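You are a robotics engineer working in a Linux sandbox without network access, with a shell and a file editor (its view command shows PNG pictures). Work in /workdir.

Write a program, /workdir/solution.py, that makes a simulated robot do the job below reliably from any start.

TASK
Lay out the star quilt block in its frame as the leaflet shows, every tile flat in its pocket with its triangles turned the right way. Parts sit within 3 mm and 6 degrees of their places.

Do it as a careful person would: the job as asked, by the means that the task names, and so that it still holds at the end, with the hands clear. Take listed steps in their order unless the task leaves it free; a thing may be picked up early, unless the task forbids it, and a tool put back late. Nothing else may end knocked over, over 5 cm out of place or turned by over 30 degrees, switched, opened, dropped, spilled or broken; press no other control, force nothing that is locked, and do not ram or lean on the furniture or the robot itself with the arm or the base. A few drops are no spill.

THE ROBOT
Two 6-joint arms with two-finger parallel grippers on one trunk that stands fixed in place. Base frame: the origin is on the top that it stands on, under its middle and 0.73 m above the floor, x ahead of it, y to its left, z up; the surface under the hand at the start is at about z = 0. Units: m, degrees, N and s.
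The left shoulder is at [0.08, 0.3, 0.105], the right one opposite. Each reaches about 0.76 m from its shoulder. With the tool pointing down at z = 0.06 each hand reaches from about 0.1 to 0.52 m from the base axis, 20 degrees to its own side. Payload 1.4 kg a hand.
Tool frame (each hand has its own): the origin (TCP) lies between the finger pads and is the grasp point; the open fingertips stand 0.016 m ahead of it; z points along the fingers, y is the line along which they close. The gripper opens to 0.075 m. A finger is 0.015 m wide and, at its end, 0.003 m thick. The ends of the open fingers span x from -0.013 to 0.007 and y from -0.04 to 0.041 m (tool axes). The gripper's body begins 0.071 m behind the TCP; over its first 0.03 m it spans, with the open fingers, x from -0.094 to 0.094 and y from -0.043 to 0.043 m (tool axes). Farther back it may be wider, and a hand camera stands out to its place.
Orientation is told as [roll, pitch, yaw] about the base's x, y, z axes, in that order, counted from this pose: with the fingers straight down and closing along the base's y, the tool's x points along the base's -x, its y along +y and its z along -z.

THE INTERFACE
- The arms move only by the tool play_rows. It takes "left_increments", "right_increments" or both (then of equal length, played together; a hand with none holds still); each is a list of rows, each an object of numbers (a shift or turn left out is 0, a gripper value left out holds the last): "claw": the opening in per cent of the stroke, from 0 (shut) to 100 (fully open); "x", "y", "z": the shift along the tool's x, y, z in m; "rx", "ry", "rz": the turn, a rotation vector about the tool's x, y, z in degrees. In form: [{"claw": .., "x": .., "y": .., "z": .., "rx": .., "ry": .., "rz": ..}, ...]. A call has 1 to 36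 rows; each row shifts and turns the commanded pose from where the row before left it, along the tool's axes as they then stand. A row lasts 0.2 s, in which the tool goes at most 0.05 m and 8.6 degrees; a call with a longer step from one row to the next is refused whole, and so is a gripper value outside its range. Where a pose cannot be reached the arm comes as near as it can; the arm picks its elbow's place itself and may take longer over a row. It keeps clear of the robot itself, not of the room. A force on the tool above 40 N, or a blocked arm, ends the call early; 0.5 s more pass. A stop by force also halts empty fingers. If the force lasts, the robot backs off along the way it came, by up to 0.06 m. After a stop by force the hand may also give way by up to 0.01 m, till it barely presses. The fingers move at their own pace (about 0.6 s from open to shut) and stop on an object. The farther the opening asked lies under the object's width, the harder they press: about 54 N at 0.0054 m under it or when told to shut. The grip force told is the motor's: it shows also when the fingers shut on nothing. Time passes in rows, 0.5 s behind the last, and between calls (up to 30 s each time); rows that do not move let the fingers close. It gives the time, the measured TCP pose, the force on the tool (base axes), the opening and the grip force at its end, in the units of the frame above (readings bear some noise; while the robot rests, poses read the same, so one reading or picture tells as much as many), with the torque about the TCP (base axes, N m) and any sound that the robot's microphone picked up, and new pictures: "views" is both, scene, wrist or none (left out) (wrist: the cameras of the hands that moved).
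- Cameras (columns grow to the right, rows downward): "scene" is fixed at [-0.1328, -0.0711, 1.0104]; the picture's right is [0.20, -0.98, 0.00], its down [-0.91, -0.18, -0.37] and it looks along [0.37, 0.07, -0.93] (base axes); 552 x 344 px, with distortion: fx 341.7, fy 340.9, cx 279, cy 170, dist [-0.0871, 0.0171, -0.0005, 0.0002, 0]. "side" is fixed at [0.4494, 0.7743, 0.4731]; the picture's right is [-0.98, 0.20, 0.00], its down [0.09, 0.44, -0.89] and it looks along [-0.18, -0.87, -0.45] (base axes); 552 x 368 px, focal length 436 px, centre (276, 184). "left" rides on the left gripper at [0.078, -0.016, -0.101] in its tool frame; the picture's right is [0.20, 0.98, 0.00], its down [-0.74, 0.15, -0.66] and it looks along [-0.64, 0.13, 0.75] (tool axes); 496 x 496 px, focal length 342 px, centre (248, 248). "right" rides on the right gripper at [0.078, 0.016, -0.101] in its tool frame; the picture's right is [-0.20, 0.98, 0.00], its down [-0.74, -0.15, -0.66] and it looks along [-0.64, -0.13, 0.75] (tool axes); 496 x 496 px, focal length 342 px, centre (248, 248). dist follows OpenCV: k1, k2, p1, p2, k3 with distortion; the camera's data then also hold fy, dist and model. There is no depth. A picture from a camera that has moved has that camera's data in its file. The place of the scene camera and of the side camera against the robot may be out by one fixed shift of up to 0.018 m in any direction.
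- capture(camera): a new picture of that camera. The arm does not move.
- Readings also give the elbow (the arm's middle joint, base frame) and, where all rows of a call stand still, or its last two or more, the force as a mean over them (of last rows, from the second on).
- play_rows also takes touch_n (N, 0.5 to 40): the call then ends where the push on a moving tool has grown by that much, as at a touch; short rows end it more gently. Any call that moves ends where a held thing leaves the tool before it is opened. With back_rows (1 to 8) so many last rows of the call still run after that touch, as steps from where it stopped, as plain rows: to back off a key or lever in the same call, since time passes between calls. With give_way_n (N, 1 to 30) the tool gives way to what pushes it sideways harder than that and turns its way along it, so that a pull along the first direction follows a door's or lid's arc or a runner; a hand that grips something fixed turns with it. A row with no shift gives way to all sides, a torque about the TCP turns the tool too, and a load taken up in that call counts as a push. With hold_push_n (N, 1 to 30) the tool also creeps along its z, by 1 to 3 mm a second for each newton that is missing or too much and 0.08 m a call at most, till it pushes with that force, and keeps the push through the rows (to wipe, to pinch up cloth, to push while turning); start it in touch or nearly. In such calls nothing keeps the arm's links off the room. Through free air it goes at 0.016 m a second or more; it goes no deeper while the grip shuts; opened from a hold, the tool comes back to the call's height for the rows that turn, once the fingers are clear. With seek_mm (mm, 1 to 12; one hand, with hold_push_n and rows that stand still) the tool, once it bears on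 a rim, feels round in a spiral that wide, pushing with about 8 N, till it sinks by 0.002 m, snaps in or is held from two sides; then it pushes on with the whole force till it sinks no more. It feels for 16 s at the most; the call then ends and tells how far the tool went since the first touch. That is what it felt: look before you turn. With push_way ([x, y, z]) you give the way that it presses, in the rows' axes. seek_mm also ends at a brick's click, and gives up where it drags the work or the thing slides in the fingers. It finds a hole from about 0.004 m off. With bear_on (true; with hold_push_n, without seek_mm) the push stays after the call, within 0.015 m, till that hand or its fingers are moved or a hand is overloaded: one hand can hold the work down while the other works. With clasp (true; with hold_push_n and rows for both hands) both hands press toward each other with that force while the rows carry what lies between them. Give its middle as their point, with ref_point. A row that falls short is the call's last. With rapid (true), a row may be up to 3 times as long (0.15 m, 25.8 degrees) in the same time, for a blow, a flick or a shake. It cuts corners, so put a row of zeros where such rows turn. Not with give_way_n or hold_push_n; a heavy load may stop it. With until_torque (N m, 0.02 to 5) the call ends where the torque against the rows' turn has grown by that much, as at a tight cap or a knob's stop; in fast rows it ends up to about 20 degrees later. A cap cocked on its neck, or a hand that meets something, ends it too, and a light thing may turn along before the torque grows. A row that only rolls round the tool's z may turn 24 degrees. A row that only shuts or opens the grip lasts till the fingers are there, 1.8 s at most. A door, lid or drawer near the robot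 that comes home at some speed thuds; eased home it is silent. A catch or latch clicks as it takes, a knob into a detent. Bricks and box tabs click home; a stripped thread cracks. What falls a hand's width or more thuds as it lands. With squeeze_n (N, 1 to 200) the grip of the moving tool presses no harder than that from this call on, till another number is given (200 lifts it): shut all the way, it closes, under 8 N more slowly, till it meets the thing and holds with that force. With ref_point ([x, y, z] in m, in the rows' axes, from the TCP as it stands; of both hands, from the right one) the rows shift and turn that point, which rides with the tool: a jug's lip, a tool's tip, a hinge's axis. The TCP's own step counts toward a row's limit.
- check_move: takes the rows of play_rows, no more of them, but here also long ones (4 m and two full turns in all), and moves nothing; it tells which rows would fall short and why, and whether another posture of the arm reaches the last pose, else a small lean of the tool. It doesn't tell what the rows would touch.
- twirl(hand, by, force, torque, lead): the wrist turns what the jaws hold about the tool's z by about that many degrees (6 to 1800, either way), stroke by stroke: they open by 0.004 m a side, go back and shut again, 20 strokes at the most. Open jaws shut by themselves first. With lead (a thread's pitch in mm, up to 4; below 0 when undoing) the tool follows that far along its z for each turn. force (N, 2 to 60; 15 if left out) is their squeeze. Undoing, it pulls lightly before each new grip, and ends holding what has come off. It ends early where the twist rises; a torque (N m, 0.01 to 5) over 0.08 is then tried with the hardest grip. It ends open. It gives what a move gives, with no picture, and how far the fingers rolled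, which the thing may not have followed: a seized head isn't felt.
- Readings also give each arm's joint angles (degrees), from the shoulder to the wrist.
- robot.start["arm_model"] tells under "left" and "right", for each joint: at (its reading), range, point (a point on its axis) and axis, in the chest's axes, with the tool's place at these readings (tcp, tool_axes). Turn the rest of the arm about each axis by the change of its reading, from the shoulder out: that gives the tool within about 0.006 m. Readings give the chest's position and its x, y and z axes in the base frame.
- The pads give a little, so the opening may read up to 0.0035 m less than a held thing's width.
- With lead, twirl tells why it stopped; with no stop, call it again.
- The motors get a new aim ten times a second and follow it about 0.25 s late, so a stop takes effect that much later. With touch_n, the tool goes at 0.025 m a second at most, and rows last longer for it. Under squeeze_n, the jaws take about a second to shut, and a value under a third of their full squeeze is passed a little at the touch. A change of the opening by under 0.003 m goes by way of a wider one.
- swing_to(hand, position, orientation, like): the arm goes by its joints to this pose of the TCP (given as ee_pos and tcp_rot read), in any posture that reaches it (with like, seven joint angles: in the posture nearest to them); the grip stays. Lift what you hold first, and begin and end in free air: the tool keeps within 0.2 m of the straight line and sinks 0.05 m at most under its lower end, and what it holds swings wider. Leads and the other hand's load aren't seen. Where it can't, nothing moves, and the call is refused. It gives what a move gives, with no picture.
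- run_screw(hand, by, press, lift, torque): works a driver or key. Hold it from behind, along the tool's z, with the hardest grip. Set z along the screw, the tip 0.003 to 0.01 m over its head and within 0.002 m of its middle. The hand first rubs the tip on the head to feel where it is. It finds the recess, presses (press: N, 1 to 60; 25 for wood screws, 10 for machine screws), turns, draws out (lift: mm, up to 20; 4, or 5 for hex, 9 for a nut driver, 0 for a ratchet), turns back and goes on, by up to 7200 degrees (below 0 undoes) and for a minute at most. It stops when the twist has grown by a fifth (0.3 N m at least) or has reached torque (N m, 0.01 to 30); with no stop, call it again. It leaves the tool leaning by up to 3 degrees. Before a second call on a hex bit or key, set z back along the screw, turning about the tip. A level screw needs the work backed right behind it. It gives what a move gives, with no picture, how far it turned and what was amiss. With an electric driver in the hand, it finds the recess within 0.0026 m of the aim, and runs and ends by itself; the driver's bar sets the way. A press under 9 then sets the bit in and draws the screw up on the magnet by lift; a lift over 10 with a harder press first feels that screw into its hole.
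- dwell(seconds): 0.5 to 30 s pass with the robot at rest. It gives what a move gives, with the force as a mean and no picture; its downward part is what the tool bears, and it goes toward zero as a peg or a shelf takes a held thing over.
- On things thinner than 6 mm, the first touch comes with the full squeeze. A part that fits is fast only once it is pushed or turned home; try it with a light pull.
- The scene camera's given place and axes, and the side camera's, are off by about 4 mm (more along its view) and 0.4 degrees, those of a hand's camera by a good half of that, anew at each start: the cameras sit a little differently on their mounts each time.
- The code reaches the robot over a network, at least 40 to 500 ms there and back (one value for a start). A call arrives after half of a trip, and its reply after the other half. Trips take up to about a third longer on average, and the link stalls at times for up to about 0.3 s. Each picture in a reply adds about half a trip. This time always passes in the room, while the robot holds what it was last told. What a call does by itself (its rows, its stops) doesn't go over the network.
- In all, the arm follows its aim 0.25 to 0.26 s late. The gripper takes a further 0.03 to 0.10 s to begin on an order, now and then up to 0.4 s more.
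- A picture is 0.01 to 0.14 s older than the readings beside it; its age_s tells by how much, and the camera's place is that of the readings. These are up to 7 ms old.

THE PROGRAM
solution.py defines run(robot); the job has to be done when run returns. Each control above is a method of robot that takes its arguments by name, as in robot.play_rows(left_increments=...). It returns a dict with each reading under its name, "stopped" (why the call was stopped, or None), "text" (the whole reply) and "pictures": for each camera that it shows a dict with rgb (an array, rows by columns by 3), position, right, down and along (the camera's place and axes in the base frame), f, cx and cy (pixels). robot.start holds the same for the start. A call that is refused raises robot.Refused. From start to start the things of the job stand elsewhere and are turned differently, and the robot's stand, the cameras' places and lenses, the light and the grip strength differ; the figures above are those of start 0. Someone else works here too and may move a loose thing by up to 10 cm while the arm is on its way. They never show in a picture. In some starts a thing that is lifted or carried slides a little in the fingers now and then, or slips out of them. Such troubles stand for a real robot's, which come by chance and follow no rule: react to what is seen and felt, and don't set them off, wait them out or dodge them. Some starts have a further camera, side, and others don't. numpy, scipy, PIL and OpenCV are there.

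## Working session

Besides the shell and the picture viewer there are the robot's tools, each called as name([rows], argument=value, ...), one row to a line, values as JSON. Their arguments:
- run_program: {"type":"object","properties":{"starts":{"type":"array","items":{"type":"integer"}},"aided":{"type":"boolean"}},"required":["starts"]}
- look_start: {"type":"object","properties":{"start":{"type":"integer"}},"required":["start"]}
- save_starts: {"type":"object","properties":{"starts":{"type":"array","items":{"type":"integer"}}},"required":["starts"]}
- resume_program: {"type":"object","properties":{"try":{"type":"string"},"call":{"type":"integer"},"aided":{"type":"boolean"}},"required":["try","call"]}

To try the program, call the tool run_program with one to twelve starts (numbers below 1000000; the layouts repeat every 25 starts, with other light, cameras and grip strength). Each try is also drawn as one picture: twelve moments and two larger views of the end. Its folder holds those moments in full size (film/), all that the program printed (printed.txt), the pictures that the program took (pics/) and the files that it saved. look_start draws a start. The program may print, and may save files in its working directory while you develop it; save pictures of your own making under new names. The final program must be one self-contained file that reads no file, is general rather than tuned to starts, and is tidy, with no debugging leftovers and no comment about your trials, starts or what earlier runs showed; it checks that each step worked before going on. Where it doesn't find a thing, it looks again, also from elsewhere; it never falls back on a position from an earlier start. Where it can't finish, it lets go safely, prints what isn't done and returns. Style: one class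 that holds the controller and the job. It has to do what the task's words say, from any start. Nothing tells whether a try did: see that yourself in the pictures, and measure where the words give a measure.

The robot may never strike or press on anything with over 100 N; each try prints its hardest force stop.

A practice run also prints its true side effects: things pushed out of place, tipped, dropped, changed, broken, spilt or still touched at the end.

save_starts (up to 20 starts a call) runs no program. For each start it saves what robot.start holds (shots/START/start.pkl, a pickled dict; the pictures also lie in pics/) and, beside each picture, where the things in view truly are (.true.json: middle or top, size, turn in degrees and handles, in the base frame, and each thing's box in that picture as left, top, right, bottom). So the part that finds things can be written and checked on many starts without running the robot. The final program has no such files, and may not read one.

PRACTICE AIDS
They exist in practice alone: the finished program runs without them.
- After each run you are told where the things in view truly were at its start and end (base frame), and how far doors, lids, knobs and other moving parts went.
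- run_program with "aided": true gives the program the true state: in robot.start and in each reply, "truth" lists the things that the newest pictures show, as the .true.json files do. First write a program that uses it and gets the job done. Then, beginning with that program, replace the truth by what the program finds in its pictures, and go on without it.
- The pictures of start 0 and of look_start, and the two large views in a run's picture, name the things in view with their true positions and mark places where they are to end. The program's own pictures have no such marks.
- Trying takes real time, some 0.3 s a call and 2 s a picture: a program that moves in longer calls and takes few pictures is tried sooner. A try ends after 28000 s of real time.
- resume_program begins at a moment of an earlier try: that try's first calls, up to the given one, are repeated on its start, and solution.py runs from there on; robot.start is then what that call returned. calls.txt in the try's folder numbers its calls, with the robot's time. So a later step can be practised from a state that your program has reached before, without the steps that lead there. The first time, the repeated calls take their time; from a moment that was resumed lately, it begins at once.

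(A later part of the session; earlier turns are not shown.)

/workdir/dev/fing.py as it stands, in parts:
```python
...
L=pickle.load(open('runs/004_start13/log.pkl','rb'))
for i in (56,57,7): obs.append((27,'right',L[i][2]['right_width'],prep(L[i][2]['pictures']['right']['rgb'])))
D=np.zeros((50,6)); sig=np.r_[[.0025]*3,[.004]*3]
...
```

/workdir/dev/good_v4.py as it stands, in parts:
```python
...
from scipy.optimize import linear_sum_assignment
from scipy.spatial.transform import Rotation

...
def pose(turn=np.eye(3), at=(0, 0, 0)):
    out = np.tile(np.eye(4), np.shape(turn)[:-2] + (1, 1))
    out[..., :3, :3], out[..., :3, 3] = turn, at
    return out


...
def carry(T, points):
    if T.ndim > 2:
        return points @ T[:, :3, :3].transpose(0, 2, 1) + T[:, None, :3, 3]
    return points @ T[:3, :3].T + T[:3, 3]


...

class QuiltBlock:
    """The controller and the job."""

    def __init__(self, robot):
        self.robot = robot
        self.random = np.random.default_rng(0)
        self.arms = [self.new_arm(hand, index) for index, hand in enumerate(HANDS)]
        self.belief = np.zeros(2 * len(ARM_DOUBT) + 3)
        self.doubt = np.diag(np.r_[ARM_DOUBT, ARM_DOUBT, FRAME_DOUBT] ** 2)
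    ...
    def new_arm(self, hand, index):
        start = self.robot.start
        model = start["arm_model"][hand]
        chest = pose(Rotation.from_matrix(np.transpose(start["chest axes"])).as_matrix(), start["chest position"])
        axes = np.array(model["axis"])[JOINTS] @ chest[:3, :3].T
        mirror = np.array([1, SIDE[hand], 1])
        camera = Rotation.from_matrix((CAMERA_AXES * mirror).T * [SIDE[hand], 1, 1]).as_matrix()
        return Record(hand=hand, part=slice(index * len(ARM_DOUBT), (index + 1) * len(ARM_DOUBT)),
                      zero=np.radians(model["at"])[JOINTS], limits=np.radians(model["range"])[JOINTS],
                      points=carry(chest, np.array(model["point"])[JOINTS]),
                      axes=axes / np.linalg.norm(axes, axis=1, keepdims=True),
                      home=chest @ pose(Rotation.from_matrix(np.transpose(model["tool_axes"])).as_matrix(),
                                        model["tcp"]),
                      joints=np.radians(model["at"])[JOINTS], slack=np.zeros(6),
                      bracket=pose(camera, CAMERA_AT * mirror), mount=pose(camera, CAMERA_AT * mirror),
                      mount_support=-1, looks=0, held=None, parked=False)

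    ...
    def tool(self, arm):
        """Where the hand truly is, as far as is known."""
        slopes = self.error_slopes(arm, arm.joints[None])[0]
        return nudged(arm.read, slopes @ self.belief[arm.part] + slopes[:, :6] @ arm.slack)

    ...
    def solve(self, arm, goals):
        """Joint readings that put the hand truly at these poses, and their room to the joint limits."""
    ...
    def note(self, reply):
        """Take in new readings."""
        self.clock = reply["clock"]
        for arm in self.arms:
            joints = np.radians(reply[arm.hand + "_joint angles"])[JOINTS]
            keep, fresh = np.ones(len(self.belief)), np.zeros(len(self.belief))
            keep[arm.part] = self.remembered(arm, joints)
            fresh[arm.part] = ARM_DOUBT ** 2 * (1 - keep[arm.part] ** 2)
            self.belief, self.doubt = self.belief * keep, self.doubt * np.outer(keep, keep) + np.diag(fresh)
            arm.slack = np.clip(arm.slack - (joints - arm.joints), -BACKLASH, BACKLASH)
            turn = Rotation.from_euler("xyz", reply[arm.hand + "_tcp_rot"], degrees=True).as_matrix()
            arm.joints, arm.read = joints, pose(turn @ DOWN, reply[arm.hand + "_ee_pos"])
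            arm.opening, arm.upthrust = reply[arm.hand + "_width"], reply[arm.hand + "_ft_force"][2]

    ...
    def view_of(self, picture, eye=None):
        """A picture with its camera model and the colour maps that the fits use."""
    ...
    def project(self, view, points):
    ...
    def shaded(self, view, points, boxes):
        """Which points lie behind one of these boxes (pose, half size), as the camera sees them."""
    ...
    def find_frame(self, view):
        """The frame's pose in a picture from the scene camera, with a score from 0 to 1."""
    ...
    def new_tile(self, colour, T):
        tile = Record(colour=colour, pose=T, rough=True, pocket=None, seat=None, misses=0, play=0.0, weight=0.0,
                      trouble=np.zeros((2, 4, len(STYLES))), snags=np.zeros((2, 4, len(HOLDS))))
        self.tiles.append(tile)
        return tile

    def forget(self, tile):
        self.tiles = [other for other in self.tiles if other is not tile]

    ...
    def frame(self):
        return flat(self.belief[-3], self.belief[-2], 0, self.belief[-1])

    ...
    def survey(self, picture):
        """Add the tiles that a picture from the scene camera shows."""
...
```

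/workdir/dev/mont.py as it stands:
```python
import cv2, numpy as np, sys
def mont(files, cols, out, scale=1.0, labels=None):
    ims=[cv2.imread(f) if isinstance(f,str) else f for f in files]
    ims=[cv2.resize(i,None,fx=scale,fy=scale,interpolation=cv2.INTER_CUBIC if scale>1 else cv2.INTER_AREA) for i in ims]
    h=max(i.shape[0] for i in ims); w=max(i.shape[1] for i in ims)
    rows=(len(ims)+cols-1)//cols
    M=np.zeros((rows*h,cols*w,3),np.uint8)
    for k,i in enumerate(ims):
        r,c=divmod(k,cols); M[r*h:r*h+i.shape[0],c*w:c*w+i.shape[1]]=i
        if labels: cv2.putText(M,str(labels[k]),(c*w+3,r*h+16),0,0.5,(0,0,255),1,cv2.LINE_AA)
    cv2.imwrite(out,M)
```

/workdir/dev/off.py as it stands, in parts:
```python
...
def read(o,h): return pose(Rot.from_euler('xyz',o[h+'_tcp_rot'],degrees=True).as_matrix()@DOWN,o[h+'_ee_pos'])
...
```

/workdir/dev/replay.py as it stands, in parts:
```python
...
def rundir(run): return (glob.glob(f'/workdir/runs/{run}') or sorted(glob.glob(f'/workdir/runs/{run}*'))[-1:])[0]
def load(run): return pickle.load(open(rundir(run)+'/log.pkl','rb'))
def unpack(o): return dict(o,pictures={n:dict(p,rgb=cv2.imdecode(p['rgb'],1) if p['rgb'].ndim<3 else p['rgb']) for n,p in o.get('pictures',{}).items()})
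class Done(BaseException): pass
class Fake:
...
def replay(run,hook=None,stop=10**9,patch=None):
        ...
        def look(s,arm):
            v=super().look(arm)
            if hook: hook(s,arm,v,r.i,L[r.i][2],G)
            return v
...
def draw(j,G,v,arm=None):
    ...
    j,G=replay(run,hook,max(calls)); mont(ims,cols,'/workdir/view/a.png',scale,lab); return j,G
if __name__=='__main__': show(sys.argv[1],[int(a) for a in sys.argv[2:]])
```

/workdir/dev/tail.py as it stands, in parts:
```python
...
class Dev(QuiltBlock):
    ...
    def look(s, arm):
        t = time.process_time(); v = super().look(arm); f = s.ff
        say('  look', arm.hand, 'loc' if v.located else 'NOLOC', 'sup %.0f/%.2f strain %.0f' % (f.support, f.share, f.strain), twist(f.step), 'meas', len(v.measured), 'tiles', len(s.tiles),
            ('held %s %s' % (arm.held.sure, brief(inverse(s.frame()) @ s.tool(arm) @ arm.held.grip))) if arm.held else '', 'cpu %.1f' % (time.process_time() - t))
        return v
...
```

View /workdir/view/a.png

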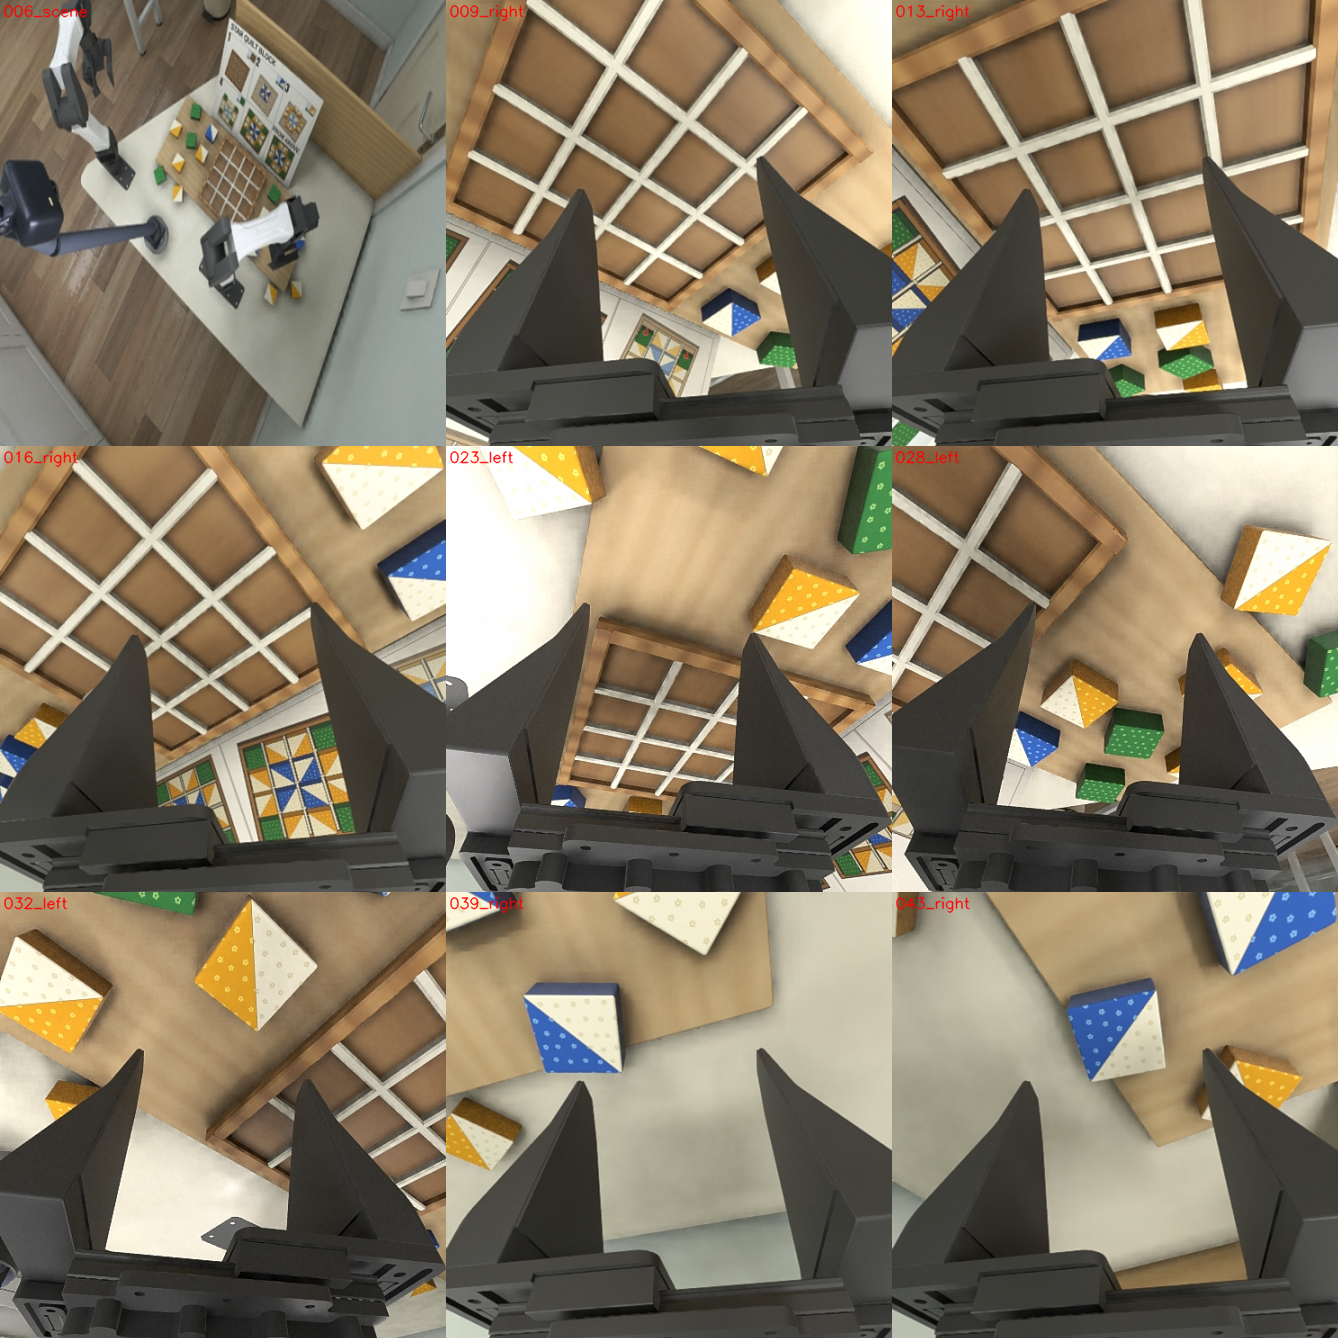

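```bash
cd /workdir/dev && cat > offline.py <<'EOF'
"""Rebuild the looks of an unlogged run from its pics/*.json (needs a start dict of the same start)."""
import sys,glob,json,os,pickle,numpy as np,cv2
from replay import load,draw
from mont import mont
def pic(path):
    p=json.load(open(path[:-4]+'.json')); p['rgb']=cv2.imread(path)[...,::-1].copy(); return p
def eye_of(G,p):
    return G['pose'](G['Rotation'].from_matrix(np.transpose([p['right'],p['down'],p['along']])).as_matrix(),p['position'])
class R:
    class Refused(Exception): pass
def make(src,start):
    G={}; exec(open(src).read(),G); r=R(); r.start=start; return G,G['QuiltBlock'](r),r
def reply_for(G,j,arm,p,given):
    T=eye_of(G,p)@G['inverse'](given[arm.hand])
    keep=j.belief.copy(); j.belief=j.belief*0
    q=j.solve(arm,T[None])[0][0]; j.belief=keep
    rep={'clock':0}
    for a in j.arms:
        qq=np.zeros(7); qq[G['JOINTS']]=q if a is arm else a.joints
        TT=T if a is arm else a.read
        rep[a.hand+'_joint angles']=np.degrees(qq); rep[a.hand+'_ee_pos']=TT[:3,3]
        rep[a.hand+'_tcp_rot']=G['Rotation'].from_matrix(TT[:3,:3]@G['DOWN']).as_euler('xyz',degrees=True)
        rep[a.hand+'_width']=0.075; rep[a.hand+'_ft_force']=[0,0,0]
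    return rep
if __name__=='__main__':
    start=load('026_start96')[0][2]; d='/workdir/runs/025_start96/pics/'
    G,j,r=make('/workdir/dev/good_v4.py',start)
    given={a.hand:G['inverse'](a.read)@eye_of(G,start['pictures'][a.hand]) for a in j.arms}
    found=[j.find_frame(j.view_of(pic(d+n+'_scene.png'))) for n in ('000','006')]
    print([(round(f.score,2),f.pose[:2,3]) for f in found])
    best=max(found,key=lambda f:f.score); j.bench=best.pose; j.belief[-3:]=*best.pose[:2,3],G['yaw_of'](best.pose)
    old=j.match_frame
    def mf(view,cov,pivot):
        f=old(view,cov,pivot); print('     fit sd',np.sqrt(np.diag(cov))[:3]*1000,'sup %.0f/%.2f strain %.0f'%(f.support,f.share,f.strain),f.step*np.r_[[1000]*3,[57.3]*3]); return f
    j.match_frame=mf
    ims=[]
    for n in ('009_right','013_right','016_right','023_left','028_left','032_left','039_right','043_right','045_right'):
        p=pic(d+n+'.png'); arm=j.arms[n.endswith('right')]
        j.note(reply_for(G,j,arm,p,given))
        r.capture=lambda camera:{'pictures':{camera:p}}
        v=j.look(arm); print(n,v.located,j.belief[-3:]*[1000,1000,57.3]); ims.append(draw(j,G,v))
    mont(ims,3,'/workdir/view/a.png',0.9)
EOF
python offline.py
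```

```text
[(np.float32(0.5), array([ 0.3, -0.2])), (np.float32(0.79), array([ 0.3, -0.2]))]
     fit sd [19.42 18.55 11.51] sup 246/0.98 strain 1 [-2.77  4.63 -0.28  1.18 -1.73  0.46]
009_right True [ 295.99 -200.44    0.13]
     fit sd [1.84 1.34 1.17] sup 225/0.99 strain 1 [ 0.89  0.33 -0.46  0.17 -0.11  0.13]
013_right True [ 295.42 -201.99    0.47]
     fit sd [1.9  1.28 2.54] sup 237/0.98 strain 1 [ 1.05  0.6   0.51  0.2  -0.23 -0.09]
016_right True [ 294.93 -202.08    0.49]
     fit sd [15.66 14.1  20.47] sup 196/0.91 strain 9 [-34.21  15.27   7.64   2.71   0.67  -3.51]
023_left True [ 290.95 -195.95    1.75]
     fit sd [1.13 1.4  1.35] sup 40/0.46 strain 9 [-2.52  2.11 -0.22 -0.07  0.93 -0.11]
     fit sd [15.59 15.14  1.35] sup 69/0.85 strain 5 [-2.22 -5.83 -0.37 -0.32  0.85 -0.38]
028_left True [ 287.88 -201.74    1.55]
     fit sd [0.89 1.   0.89] sup 89/0.76 strain 21 [ 3.67  0.85 -1.39  0.13 -0.05  0.27]
032_left True [ 289.71 -204.15    1.29]
     fit sd [5.3  4.05 5.25] sup 0/0.00 strain 0 [ 0.  0. -0.  0.  0.  0.]
039_right False [ 289.71 -204.15    1.29]
     fit sd [4.87 4.   4.13] sup 0/0.00 strain 0 [ 0.  0. -0.  0.  0.  0.]
043_right False [ 289.71 -204.15    1.29]
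     fit sd [4.93 4.08 4.08] sup 0/0.00 strain 0 [ 0.  0. -0.  0.  0.  0.]
045_right False [ 289.71 -204.15    1.29]
```

```bash
cd /workdir/dev && ls ../runs/025_start96/pics/*.png | sed -n 13,60p | xargs -n1 basename | tr '\n' ' '; python -c "
from mont import mont
import cv2
d='/workdir/runs/025_start96/pics/'
names=['045_right','056_right','060_right','063_right','071_right','075_right','078_right','082_right','084_right','093_right','098_right']
ims=[cv2.resize(cv2.imread(d+n+'.png'),(496,496)) for n in names]
mont(ims,4,'/workdir/view/a.png',0.75,names)
"; sed -n 45,110p ../runs/025_start96/calls.txt | tr '\n' ';'
```

```text
033_scene.png 039_right.png 043_right.png 045_right.png 056_right.png 060_right.png 063_right.png 071_right.png 075_right.png 078_right.png 082_right.png 084_right.png 093_right.png 098_right.png 1004_right.png 1010_right.png 1013_right.png 101_right.png 1020_right.png 1023_right.png 1026_right.png 1029_right.png 1032_right.png 1040_right.png 1045_right.png 1048_right.png 1055_right.png 1058_right.png 1061_right.png 1064_right.png 1067_right.png 1074_right.png 1077_right.png 1090_right.png 1093_right.png 1096_right.png 1099_right.png 109_right.png 1102_right.png 1105_right.png 1108_right.png 1111_right.png 1120_right.png 1122_right.png 1131_right.png 1135_right.png 113_right.png 1140_right.png 45 61.5 s check_move;46 65.7 s play_rows;47 65.8 s capture;48 67.2 s play_rows;49 68.2 s play_rows;50 69.0 s play_rows;51 69.1 s capture;52 70.8 s play_rows;53 70.9 s capture;54 71.8 s play_rows;55 72.6 s play_rows;56 73.9 s play_rows;57 74.7 s play_rows;58 76.1 s play_rows;59 77.1 s play_rows;60 77.2 s capture;61 77.9 s check_move;62 82.5 s play_rows;63 82.7 s capture;64 83.2 s check_move;65 85.7 s play_rows;66 85.8 s capture;67 86.1 s check_move;68 89.3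 s play_rows;69 89.4 s capture;70 90.8 s play_rows;71 90.9 s capture;72 92.3 s play_rows;73 93.3 s play_rows;74 94.3 s play_rows;75 95.5 s play_rows;76 95.6 s check_move;77 100.2 s play_rows;78 100.3 s capture;79 101.5 s play_rows;80 102.3 s play_rows;81 103.3 s play_rows;82 104.2 s play_rows;83 104.2 s capture;84 106.1 s play_rows;85 106.2 s capture;86 107.8 s play_rows;87 109.2 s play_rows;88 110.5 s play_rows;89 111.3 s play_rows;90 112.7 s play_rows;91 113.7 s play_rows;92 113.8 s capture;93 114.3 s check_move;94 119.7 s play_rows;95 119.8 s capture;96 121.2 s play_rows;97 122.1 s play_rows;98 122.9 s play_rows;99 123.0 s capture;100 124.2 s play_rows;101 125.0 s play_rows;102 126.0 s play_rows;103 127.0 s play_rows;104 128.2 s play_rows;105 128.3 s check_move;106 131.4 s play_rows;107 131.4 s capture;108 132.7 s play_rows;109 133.5 s play_rows;110 134.5 s play_rows;
```

View /workdir/view/a.png

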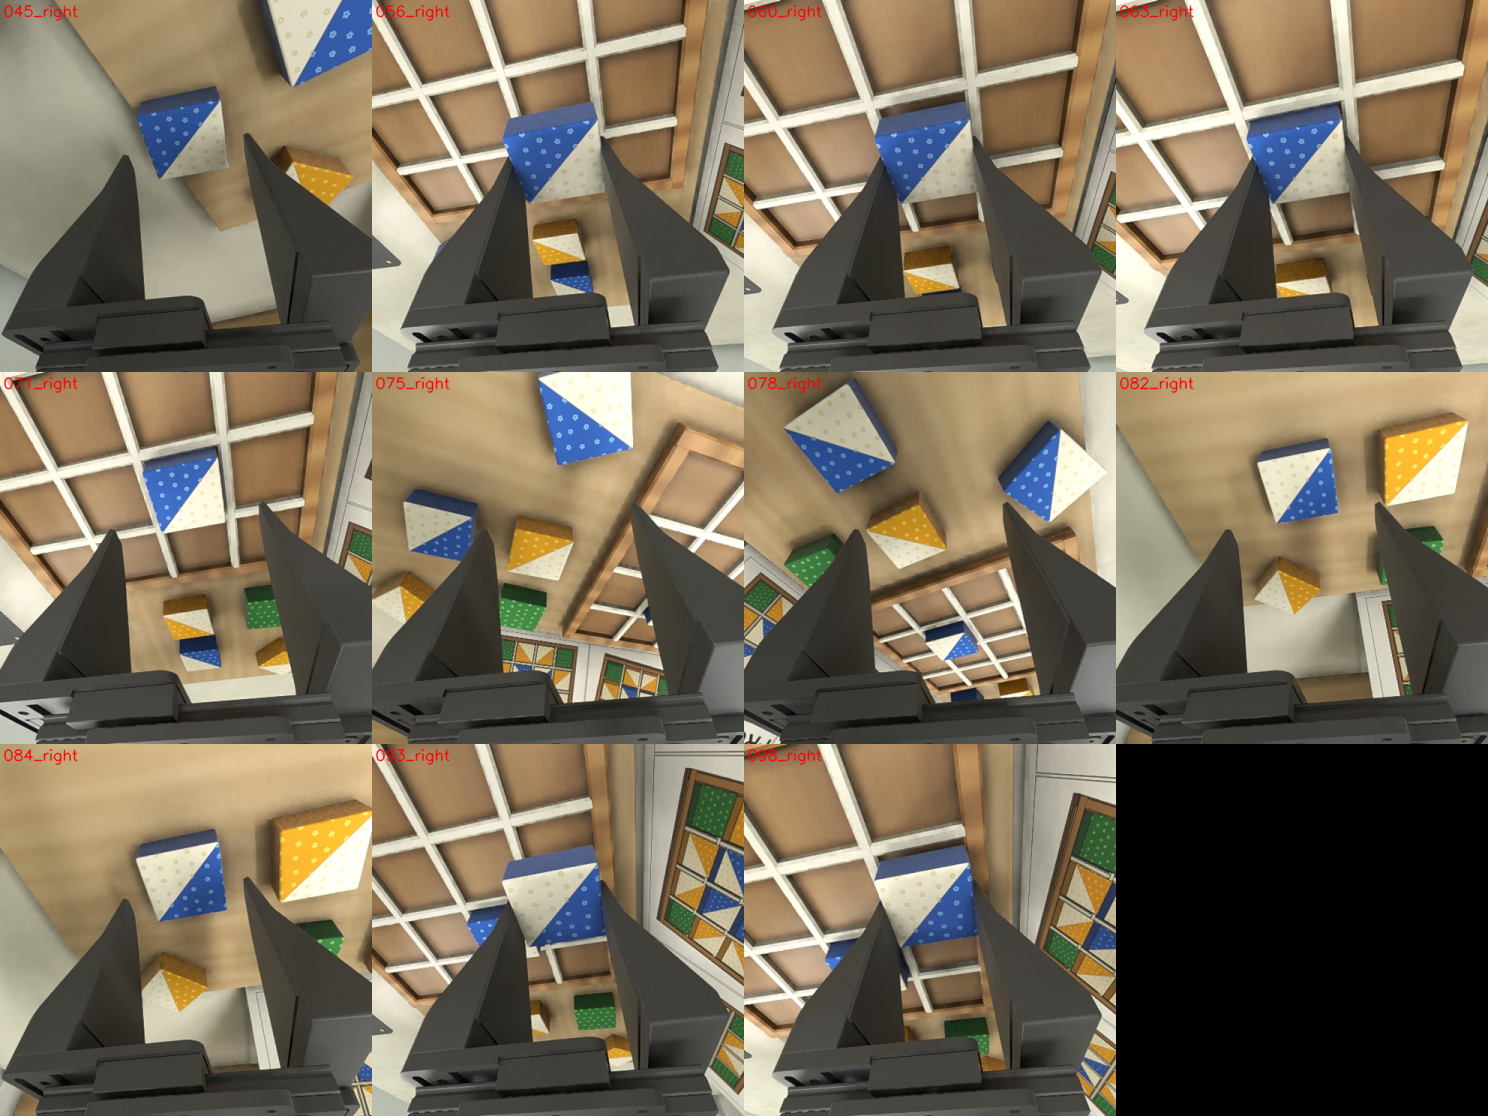

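```bash
cd /workdir/dev && cat > t70.py <<'EOF'
from offline import *
np.set_printoptions(suppress=True,linewidth=170,precision=1)
src=sys.argv[1]; seeds=[int(a) for a in sys.argv[2:]] or [0]
start=load('026_start96')[0][2]; d='/workdir/runs/025_start96/pics/'
start=dict(start,pictures={n:pic(d+'000_'+n+'.png') for n in ('left','right','scene')})
for seed in seeds:
    G,j,r=make(src,start); j.random=np.random.default_rng(seed)
    given={a.hand:G['inverse'](a.read)@eye_of(G,start['pictures'][a.hand]) for a in j.arms}
    found=[j.find_frame(j.view_of(pic(d+n+'_scene.png'))) for n in ('000','006')]
    best=max(found,key=lambda f:f.score); j.bench=best.pose; j.belief[-3:]=*best.pose[:2,3],G['yaw_of'](best.pose)
    old=j.match_frame
    def mf(view,cov,pivot):
        f=old(view,cov,pivot)
        if len(seeds)==1: print('     fit sd',np.sqrt(np.diag(cov))[:3]*1000,'sup %.0f/%.2f strain %.0f'%(f.support,f.share,f.strain),f.step*np.r_[[1000]*3,[57.3]*3])
        return f
    j.match_frame=mf
    ims=[]
    for n in ('009_right','013_right','016_right','023_left','028_left','032_left','039_right','043_right','045_right','056_right','060_right','063_right','071_right','075_right','078_right','082_right','084_right','093_right','098_right'):
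        p=pic(d+n+'.png'); arm=j.arms[n.endswith('right')]
        rep=reply_for(G,j,arm,p,given); k=int(n[:3])
        if k in (56,60,63,93,98):
            rep['right_width']=0.043
        if k in (45,84): rep['right_width']=0.06
        j.note(rep)
        if k in (56,93):
            t=min(j.tiles,key=lambda t:G['apart'](t.pose,last)); 
            q=np.round(G['yaw_of'](G['inverse'](t.pose)@last@G['pose'](G['DOWN']))/np.pi*2).astype(int)%4
            arm.held=G['Record'](colour='blue',grip=G['inverse'](j.grasps[q,0]),sure=False); j.forget(t)
        if k==71:
            t=j.new_tile('blue',last@arm.held.grip); t.rough=False; arm.held=None
        r.capture=lambda camera:{'pictures':{camera:p}}
        v=j.look(arm); last=j.tool(arm)
        if len(seeds)==1: print(n,v.located,j.belief[-3:]*[1000,1000,57.3],[ (t.pocket.row,t.pocket.column) for t in j.tiles if t.pocket])
        if k==32:
            j.bench=j.frame(); j.scene_fix=G['pose'](at=j.bench[:3,3]-best.pose[:3,3])
            for s in ('000','006','017','033'): j.survey(pic(d+s+'_scene.png'))
        if k>=71 or k in (28,32): ims.append(draw(j,G,v,arm))
    print('seed',seed,j.belief[-3:]*[1000,1000,57.3])
mont(ims,3,'/workdir/view/a.png',0.9)
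EOF
python t70.py good_v4.py
```

```text
     fit sd [19.4 18.6 11.5] sup 246/0.98 strain 1 [-2.8  4.6 -0.3  1.2 -1.7  0.5]
009_right True [ 296.  -200.4    0.1] []
     fit sd [1.8 1.3 1.2] sup 225/0.99 strain 1 [ 0.9  0.3 -0.5  0.2 -0.1  0.1]
013_right True [ 295.4 -202.     0.5] []
     fit sd [1.9 1.3 2.5] sup 237/0.98 strain 1 [ 1.1  0.6  0.5  0.2 -0.2 -0.1]
016_right True [ 294.9 -202.1    0.5] []
     fit sd [15.7 14.1 20.5] sup 197/0.89 strain 9 [-34.   15.4   7.7   2.7   0.8  -3.6]
023_left True [ 291.1 -196.1    1.7] []
     fit sd [1.1 1.4 1.4] sup 37/0.42 strain 9 [-2.6  2.1 -0.3 -0.1  0.9 -0.1]
     fit sd [15.6 15.1  1.4] sup 70/0.86 strain 5 [-2.4 -5.9 -0.3 -0.3  0.8 -0.3]
028_left True [ 288.  -202.     1.6] []
     fit sd [0.9 1.  0.9] sup 89/0.76 strain 22 [ 3.6  0.8 -1.5  0.2 -0.1  0.3]
032_left True [ 289.8 -204.4    1.3] []
     fit sd [5.3 4.  5.3] sup 0/0.00 strain 0 [ 0.  0. -0.  0.  0.  0.]
039_right False [ 289.8 -204.4    1.3] []
     fit sd [4.9 4.  4.1] sup 0/0.00 strain 0 [ 0.  0. -0.  0.  0.  0.]
043_right False [ 289.8 -204.4    1.3] []
     fit sd [4.9 4.1 4.1] sup 0/0.00 strain 0 [ 0.  0. -0.  0.  0.  0.]
045_right False [ 289.8 -204.4    1.3] []
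     fit sd [2.9 1.8 2.5] sup 131/0.98 strain 16 [-1.5  6.9 -1.3 -0.1  0.1  0.2]
056_right True [ 299.4 -199.8    1.1] []
     fit sd [1.7 0.7 1.2] sup 111/0.92 strain 3 [-0.1  1.  -0.  -0.  -0.   0.1]
060_right True [ 299.8 -199.5    0.9] []
     fit sd [1.2 0.4 0.9] sup 106/0.96 strain 0 [-0.2  0.1 -0.2 -0.1  0.  -0. ]
063_right True [ 299.8 -199.5    0.9] []
     fit sd [1.7 0.5 1.4] sup 144/0.95 strain 0 [ 0.4  0.   0.  -0.  -0.   0. ]
071_right True [ 299.8 -199.5    0.9] []
     fit sd [1.6 1.  1.5] sup 62/0.98 strain 15 [-2.4 -3.1  0.7 -0.3  0.  -0.1]
075_right True [ 294.7 -202.1   -0.2] []
     fit sd [0.6 0.7 0.6] sup 96/0.91 strain 5 [ 0.3 -0.6  0.5 -0.2 -0.   0.3]
078_right True [ 294.2 -202.4   -0.3] []
     fit sd [1.8 1.2 2.2] sup 0/0.00 strain 0 [-0.  0. -0.  0.  0.  0.]
082_right False [ 294.2 -202.4   -0.3] []
     fit sd [2.1 1.4 2.2] sup 0/0.00 strain 0 [-0.  0. -0.  0.  0. -0.]
084_right False [ 294.2 -202.4   -0.3] []
     fit sd [2.1 0.9 2.9] sup 144/0.97 strain 2 [ 1.2  1.2  0.2  0.1 -0.1  0. ]
093_right True [ 294.  -203.    -0.3] []
     fit sd [1.6 0.8 1.3] sup 121/0.93 strain 1 [ 0.1  0.6  0.5  0.  -0.  -0. ]
098_right True [ 294.  -203.3   -0.3] []
seed 0 [ 294.  -203.3   -0.3]
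```

View /workdir/view/a.png

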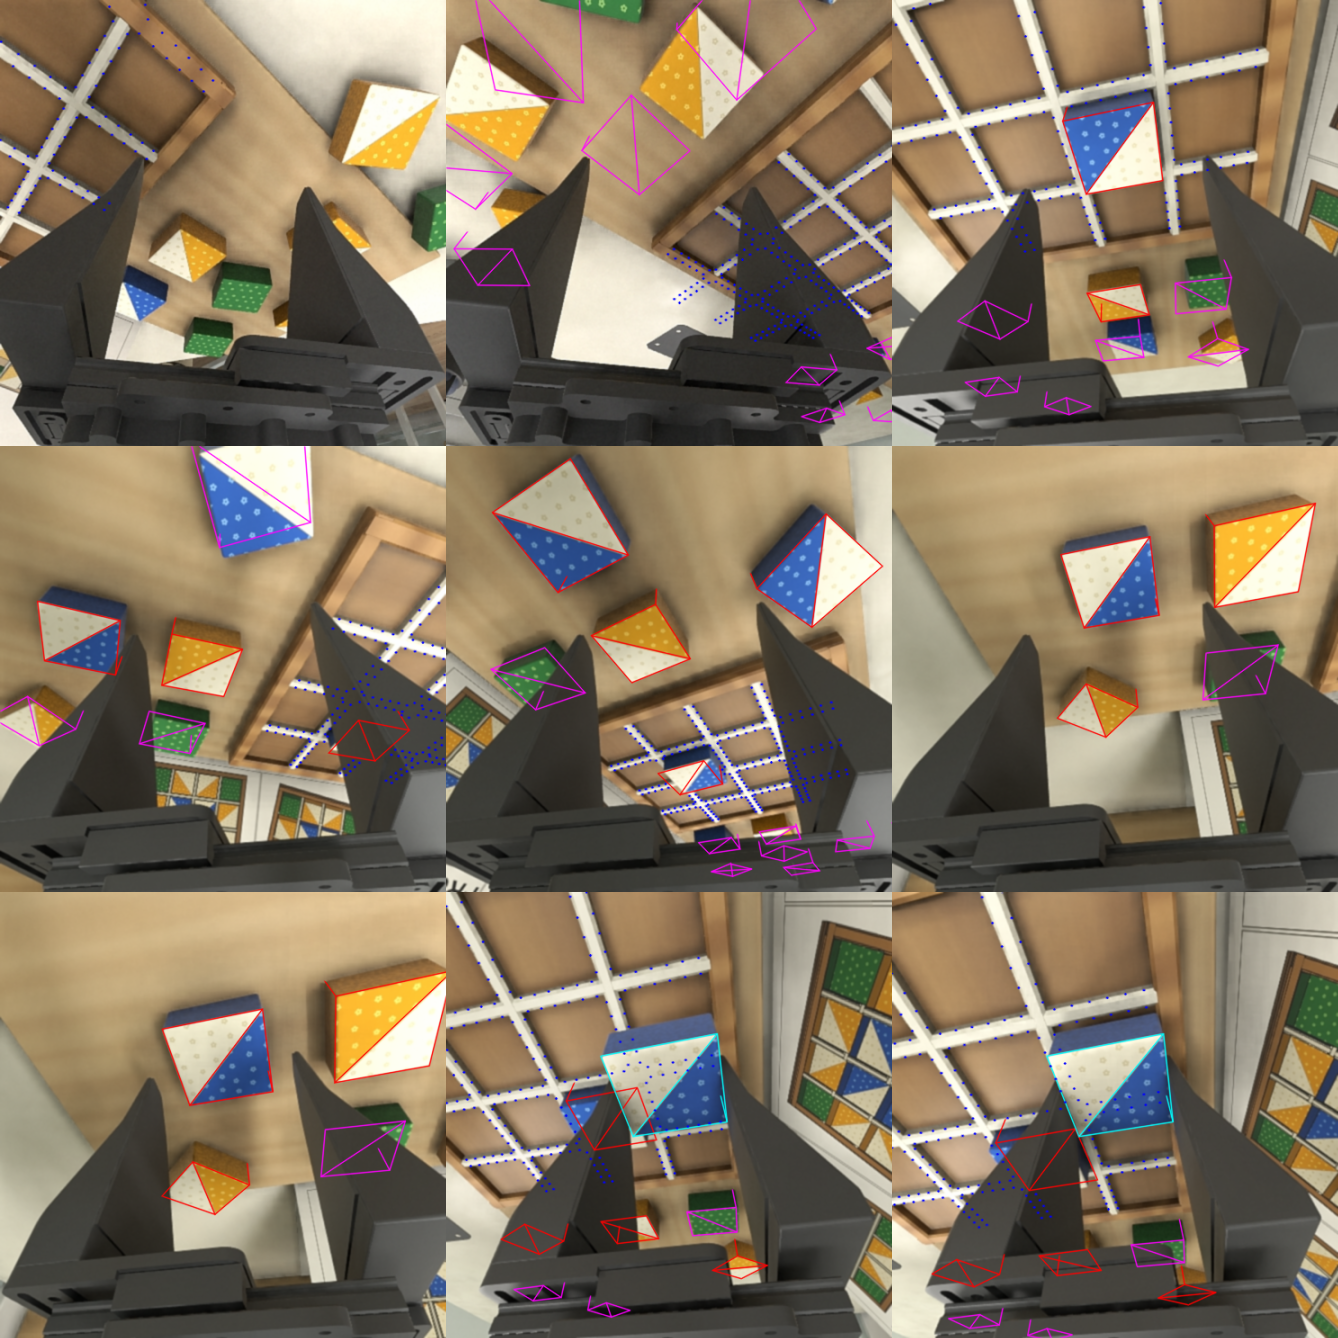

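```bash
cd /workdir/dev && ls ../runs/*/log.pkl | sed 's#../runs/##; s#/log.pkl##' | tr '\n' ' '; df -h /workdir | tail -1; cat > harvest2.py <<'EOF'
import sys,os,pickle,numpy as np,cv2
from replay import *
from multiprocessing import Pool
def one(run):
    out=[]
    def hook(j,arm,v,i,o,G):
        out.append(dict(run=run,call=i+1,hand=arm.hand,looks=arm.looks,located=v.located,eye=v.eye.copy(),free=cv2.imencode('.png',(v.free>0.99).astype(np.uint8))[1],
            pic=o['pictures'][arm.hand],frame=j.frame(),tiles=[(t.colour,t.pose.copy(),t.seat if t.pocket else None,t.rough) for t in j.tiles],sup=j.ff.support,share=j.ff.share))
    try: replay(run,hook)
    except AssertionError as e: print(run,'diverged',e)
    except Exception as e: print(run,'error',repr(e))
    pickle.dump(out,open(f'/workdir/dev/data/looks_{run}.pkl','wb')); return run,len(out)
if __name__=='__main__':
    with Pool(2) as p:
        for r in p.imap_unordered(one,sys.argv[1:]): print(r,flush=True)
EOF
export OMP_NUM_THREADS=1 OPENBLAS_NUM_THREADS=1; time python harvest2.py $(ls ../runs | grep -E '^(020|023|026)_')
```

```text
004_start13 005_start0 005_start1 005_start15 005_start2 005_start23 005_start3 006_start13 007_start13 008_start13 009_start13 010_start0 010_start1 010_start15 010_start3 011_start27 011_start29 011_start30 011_start31 011_start32 011_start33 011_start34 011_start42 011_start45 011_start47 011_start48 011_start49 015_start10 015_start11 015_start12 015_start14 015_start16 015_start18 015_start19 015_start21 016_start50 016_start51 016_start52 016_start53 016_start54 016_start55 016_start56 016_start57 016_start58 016_start59 016_start60 016_start61 017_start57 018_start50 018_start51 018_start52 018_start53 018_start54 018_start55 018_start56 018_start57 018_start58 018_start59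 018_start60 018_start61 020_start62 020_start63 020_start64 020_start65 020_start66 020_start67 020_start68 020_start69 020_start70 020_start71 020_start72 020_start73 023_start74 023_start76 023_start77 023_start78 023_start79 023_start82 023_start83 023_start84 026_start96 /dev/vda        252G   12G   70G  15% /
('020_start62', 123)
('020_start63', 152)
('020_start64', 136)
('020_start65', 151)
('020_start66', 153)
('020_start67', 123)
('020_start68', 123)
('020_start69', 149)
('020_start70', 144)
('020_start71', 137)
('020_start73', 127)
('020_start72', 154)
('023_start74', 111)
('023_start76', 118)
('023_start77', 115)
('023_start78', 121)
('023_start79', 115)
('023_start82', 114)
('023_start83', 124)
('026_start96', 31)
('023_start84', 120)
The star block is laid out.
The star block is laid out.
The star block is laid out.
The star block is laid out.
The star block is laid out.
The star block is laid out.
The star block is laid out.
The star block is laid out.
The star block is laid out.
The star block is laid out.
The robot refused a call: limit
Not done: the gold tile in row 1, column 2.
Not done: the gold tile in row 1, column 3.
Not done: the gold tile in row 2, column 1.
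Not done: the gold tile in row 2, column 4.
Not done: the gold tile in row 3, column 1.
Not done: the gold tile in row 3, column 4.
Not done: the gold tile in row 4, column 2.
Not done: the gold tile in row 4, column 3.
Not done: the green tile in row 1, column 1.
Not done: the green tile in row 1, column 4.
Not done: the green tile in row 4, column 1.
Not done: the green tile in row 4, column 4.
The star block is laid out.
The star block is laid out.
The star block is laid out.
The star block is laid out.
The star block is laid out.
The star block is laid out.
The star block is laid out.
The star block is laid out.
The star block is laid out.
The star block is laid out.
real	4m24.976s
user	8m36.556s
sys	0m4.253s
```

```bash
cd /workdir/dev && export OMP_NUM_THREADS=1 OPENBLAS_NUM_THREADS=1; time python harvest2.py $(ls ../runs | grep -E '^(016|018)_') 2>&1 | grep -v -E "star block|Not done" | tr '\n' ' '
```

```text
('016_start50', 9) ('016_start51', 9) ('016_start52', 9) ('016_start53', 10) ('016_start54', 9) ('016_start55', 9) ('016_start56', 9) ('016_start57', 18) ('016_start58', 9) ('016_start59', 10) ('016_start60', 11) ('016_start61', 17) ('018_start51', 136) ('018_start50', 157) ('018_start53', 117) ('018_start52', 186) ('018_start54', 140) ('018_start56', 126) ('018_start55', 286) ('018_start57', 147) ('018_start58', 152) ('018_start59', 140) ('018_start61', 116) ('018_start60', 137) 016_start51 error TypeError("QuiltBlock.insert.<locals>.hover() got multiple values for argument 'height'") 016_start53 error TypeError("QuiltBlock.insert.<locals>.hover() got multiple values for argument 'height'") 016_start55 error TypeError("QuiltBlock.insert.<locals>.hover() got multiple values for argument 'height'") 016_start57 error TypeError("QuiltBlock.insert.<locals>.hover()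 got multiple values for argument 'height'") 016_start59 error TypeError("QuiltBlock.insert.<locals>.hover() got multiple values for argument 'height'") 016_start61 error TypeError("QuiltBlock.insert.<locals>.hover() got multiple values for argument 'height'") 016_start50 error TypeError("QuiltBlock.insert.<locals>.hover() got multiple values for argument 'height'") 016_start52 error TypeError("QuiltBlock.insert.<locals>.hover() got multiple values for argument 'height'") 016_start54 error TypeError("QuiltBlock.insert.<locals>.hover() got multiple values for argument 'height'") 016_start56 error TypeError("QuiltBlock.insert.<locals>.hover() got multiple values for argument 'height'") 016_start58 error TypeError("QuiltBlock.insert.<locals>.hover() got multiple values for argument 'height'") 016_start60 error TypeError("QuiltBlock.insert.<locals>.hover() got multiple values for argument 'height'") 
real	3m36.768s
user	7m0.914s
sys	0m3.613s
```

```bash
cd /workdir/dev && cat > looks.py <<'EOF'
import sys,glob,pickle,numpy as np,cv2
from replay import load,draw
from mont import mont
from offline import make
np.set_printoptions(suppress=True,linewidth=170,precision=2)
def looks(pat='*'):
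    for f in sorted(glob.glob(f'/workdir/dev/data/looks_{pat}.pkl')):
        for L in pickle.load(open(f,'rb')): yield L
def setup(src):
    G,j,r=make(src,load('026_start96')[0][2]); return G,j
def view(G,j,L):
    p=dict(L['pic'],rgb=cv2.imdecode(L['pic']['rgb'],1)); v=j.view_of(p,L['eye']); v.free=cv2.imdecode(L['free'],0).astype(np.float32)
    j.belief[-3:]=*L['frame'][:2,3],G['yaw_of'](L['frame']); j.tiles=[]
    for c,T,seat,rough in L['tiles']:
        t=j.new_tile(c,T); t.rough=rough
        if seat is not None: t.seat=seat; t.pocket=G['Record']()
    return v
EOF
cat > t71.py <<'EOF'
from looks import *
G,j=setup('/workdir/dev/good_v4.py'); P=G['PITCH']; carry=G['carry']
run=np.add.outer(np.arange(4)-1.5,[-0.25,0,0.25]).ravel()*P
def lines(ms): return np.array([p for m in ms for r in run for p in ((m,r,0.0258),(r,m,0.0258))])
bars,rim=lines((-P,0,P)),lines((-0.107,0.107))
out={}
for n,L in enumerate(looks('02[03]*')):
    if not L['located'] or L['sup']<50 or n%3: continue
    v=view(G,j,L); log=np.log(v.rgb+8); brown=log[...,0]-log[...,2]
    boxes=[(t.pose,G['HALF']) for t in j.tiles if G['apart'](t.pose,j.frame())<0.2]
    for name,pts in (('bar',bars),('rim',rim)):
        w=carry(j.frame(),pts); uv=j.project(v,w); ok=(G['sample'](v.free,uv)>0.99)&~j.shaded(v,w,boxes)
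        out.setdefault((L['run'],L['hand']),{}).setdefault(name,[]).extend(G['sample'](brown,uv)[ok])
for k,d in out.items():
    if len(d['rim'])>50: print(k,'bar',np.percentile(d['bar'],[1,50,90,99]),'rim',np.percentile(d['rim'],[1,10,50,99]))
EOF
python t71.py
```

```text
('020_start62', 'right') bar [-0.04  0.01  0.02  0.05] rim [0.4  0.45 0.54 0.66]
('020_start62', 'left') bar [-0.06  0.02  0.05  0.17] rim [0.4  0.45 0.56 0.62]
('020_start63', 'left') bar [-0.12 -0.05 -0.02  0.01] rim [0.29 0.41 0.5  0.62]
('020_start63', 'right') bar [0.   0.04 0.05 0.08] rim [0.43 0.47 0.55 0.7 ]
('020_start64', 'right') bar [0.   0.13 0.19 0.27] rim [0.45 0.58 0.69 0.8 ]
('020_start64', 'left') bar [0.05 0.08 0.13 0.17] rim [0.47 0.5  0.65 0.77]
('020_start65', 'right') bar [0.   0.11 0.14 0.2 ] rim [0.47 0.55 0.65 0.78]
('020_start65', 'left') bar [0.02 0.12 0.16 0.22] rim [0.4  0.51 0.65 0.78]
('020_start66', 'left') bar [0.   0.15 0.21 0.28] rim [0.43 0.57 0.72 0.82]
('020_start66', 'right') bar [-0.    0.2   0.24  0.28] rim [0.53 0.62 0.73 0.92]
('020_start67', 'right') bar [0.   0.08 0.1  0.14] rim [0.44 0.52 0.63 0.75]
('020_start67', 'left') bar [-0.    0.03  0.06  0.09] rim [0.37 0.44 0.56 0.72]
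('020_start68', 'right') bar [0.11 0.17 0.2  0.25] rim [0.57 0.61 0.69 0.88]
('020_start69', 'left') bar [-0.08 -0.02  0.01  0.04] rim [0.28 0.41 0.52 0.65]
('020_start69', 'right') bar [-0.    0.05  0.08  0.12] rim [0.38 0.43 0.56 0.76]
('020_start70', 'left') bar [-0.    0.04  0.09  0.12] rim [0.36 0.48 0.59 0.74]
('020_start70', 'right') bar [0.1  0.14 0.16 0.17] rim [0.55 0.57 0.69 0.81]
('020_start71', 'right') bar [0.02 0.06 0.09 0.13] rim [0.4  0.49 0.59 0.75]
('020_start72', 'right') bar [0.01 0.07 0.09 0.12] rim [0.49 0.54 0.62 0.77]
('020_start72', 'left') bar [0.11 0.16 0.19 0.22] rim [0.51 0.6  0.71 0.83]
('020_start73', 'left') bar [0.06 0.12 0.16 0.23] rim [0.45 0.57 0.68 0.79]
('020_start73', 'right') bar [0.09 0.17 0.2  0.27] rim [0.46 0.6  0.71 0.88]
('023_start74', 'right') bar [0.14 0.18 0.2  0.25] rim [0.55 0.61 0.72 0.87]
('023_start74', 'left') bar [0.11 0.12 0.13 0.15] rim [0.48 0.53 0.64 0.75]
('023_start76', 'right') bar [0.   0.1  0.11 0.19] rim [0.44 0.57 0.66 0.77]
('023_start77', 'right') bar [0.01 0.05 0.07 0.11] rim [0.43 0.48 0.57 0.7 ]
('023_start77', 'left') bar [-0.06  0.    0.03  0.08] rim [0.32 0.37 0.5  0.66]
('023_start78', 'left') bar [-0.01  0.05  0.07  0.15] rim [0.36 0.46 0.6  0.74]
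('023_start78', 'right') bar [0.04 0.08 0.1  0.13] rim [0.5  0.53 0.62 0.75]
('023_start79', 'right') bar [-0.    0.12  0.16  0.21] rim [0.5  0.57 0.68 0.85]
('023_start79', 'left') bar [0.1  0.16 0.2  0.23] rim [0.55 0.58 0.67 0.81]
('023_start82', 'right') bar [0.   0.07 0.09 0.13] rim [0.5  0.54 0.62 0.76]
('023_start83', 'left') bar [-0.06 -0.    0.03  0.07] rim [0.29 0.42 0.54 0.69]
('023_start83', 'right') bar [0.08 0.11 0.13 0.19] rim [0.43 0.5  0.58 0.76]
('023_start84', 'right') bar [0.06 0.1  0.12 0.16] rim [0.52 0.56 0.64 0.78]
('023_start84', 'left') bar [0.04 0.08 0.11 0.14] rim [0.43 0.53 0.62 0.72]
```

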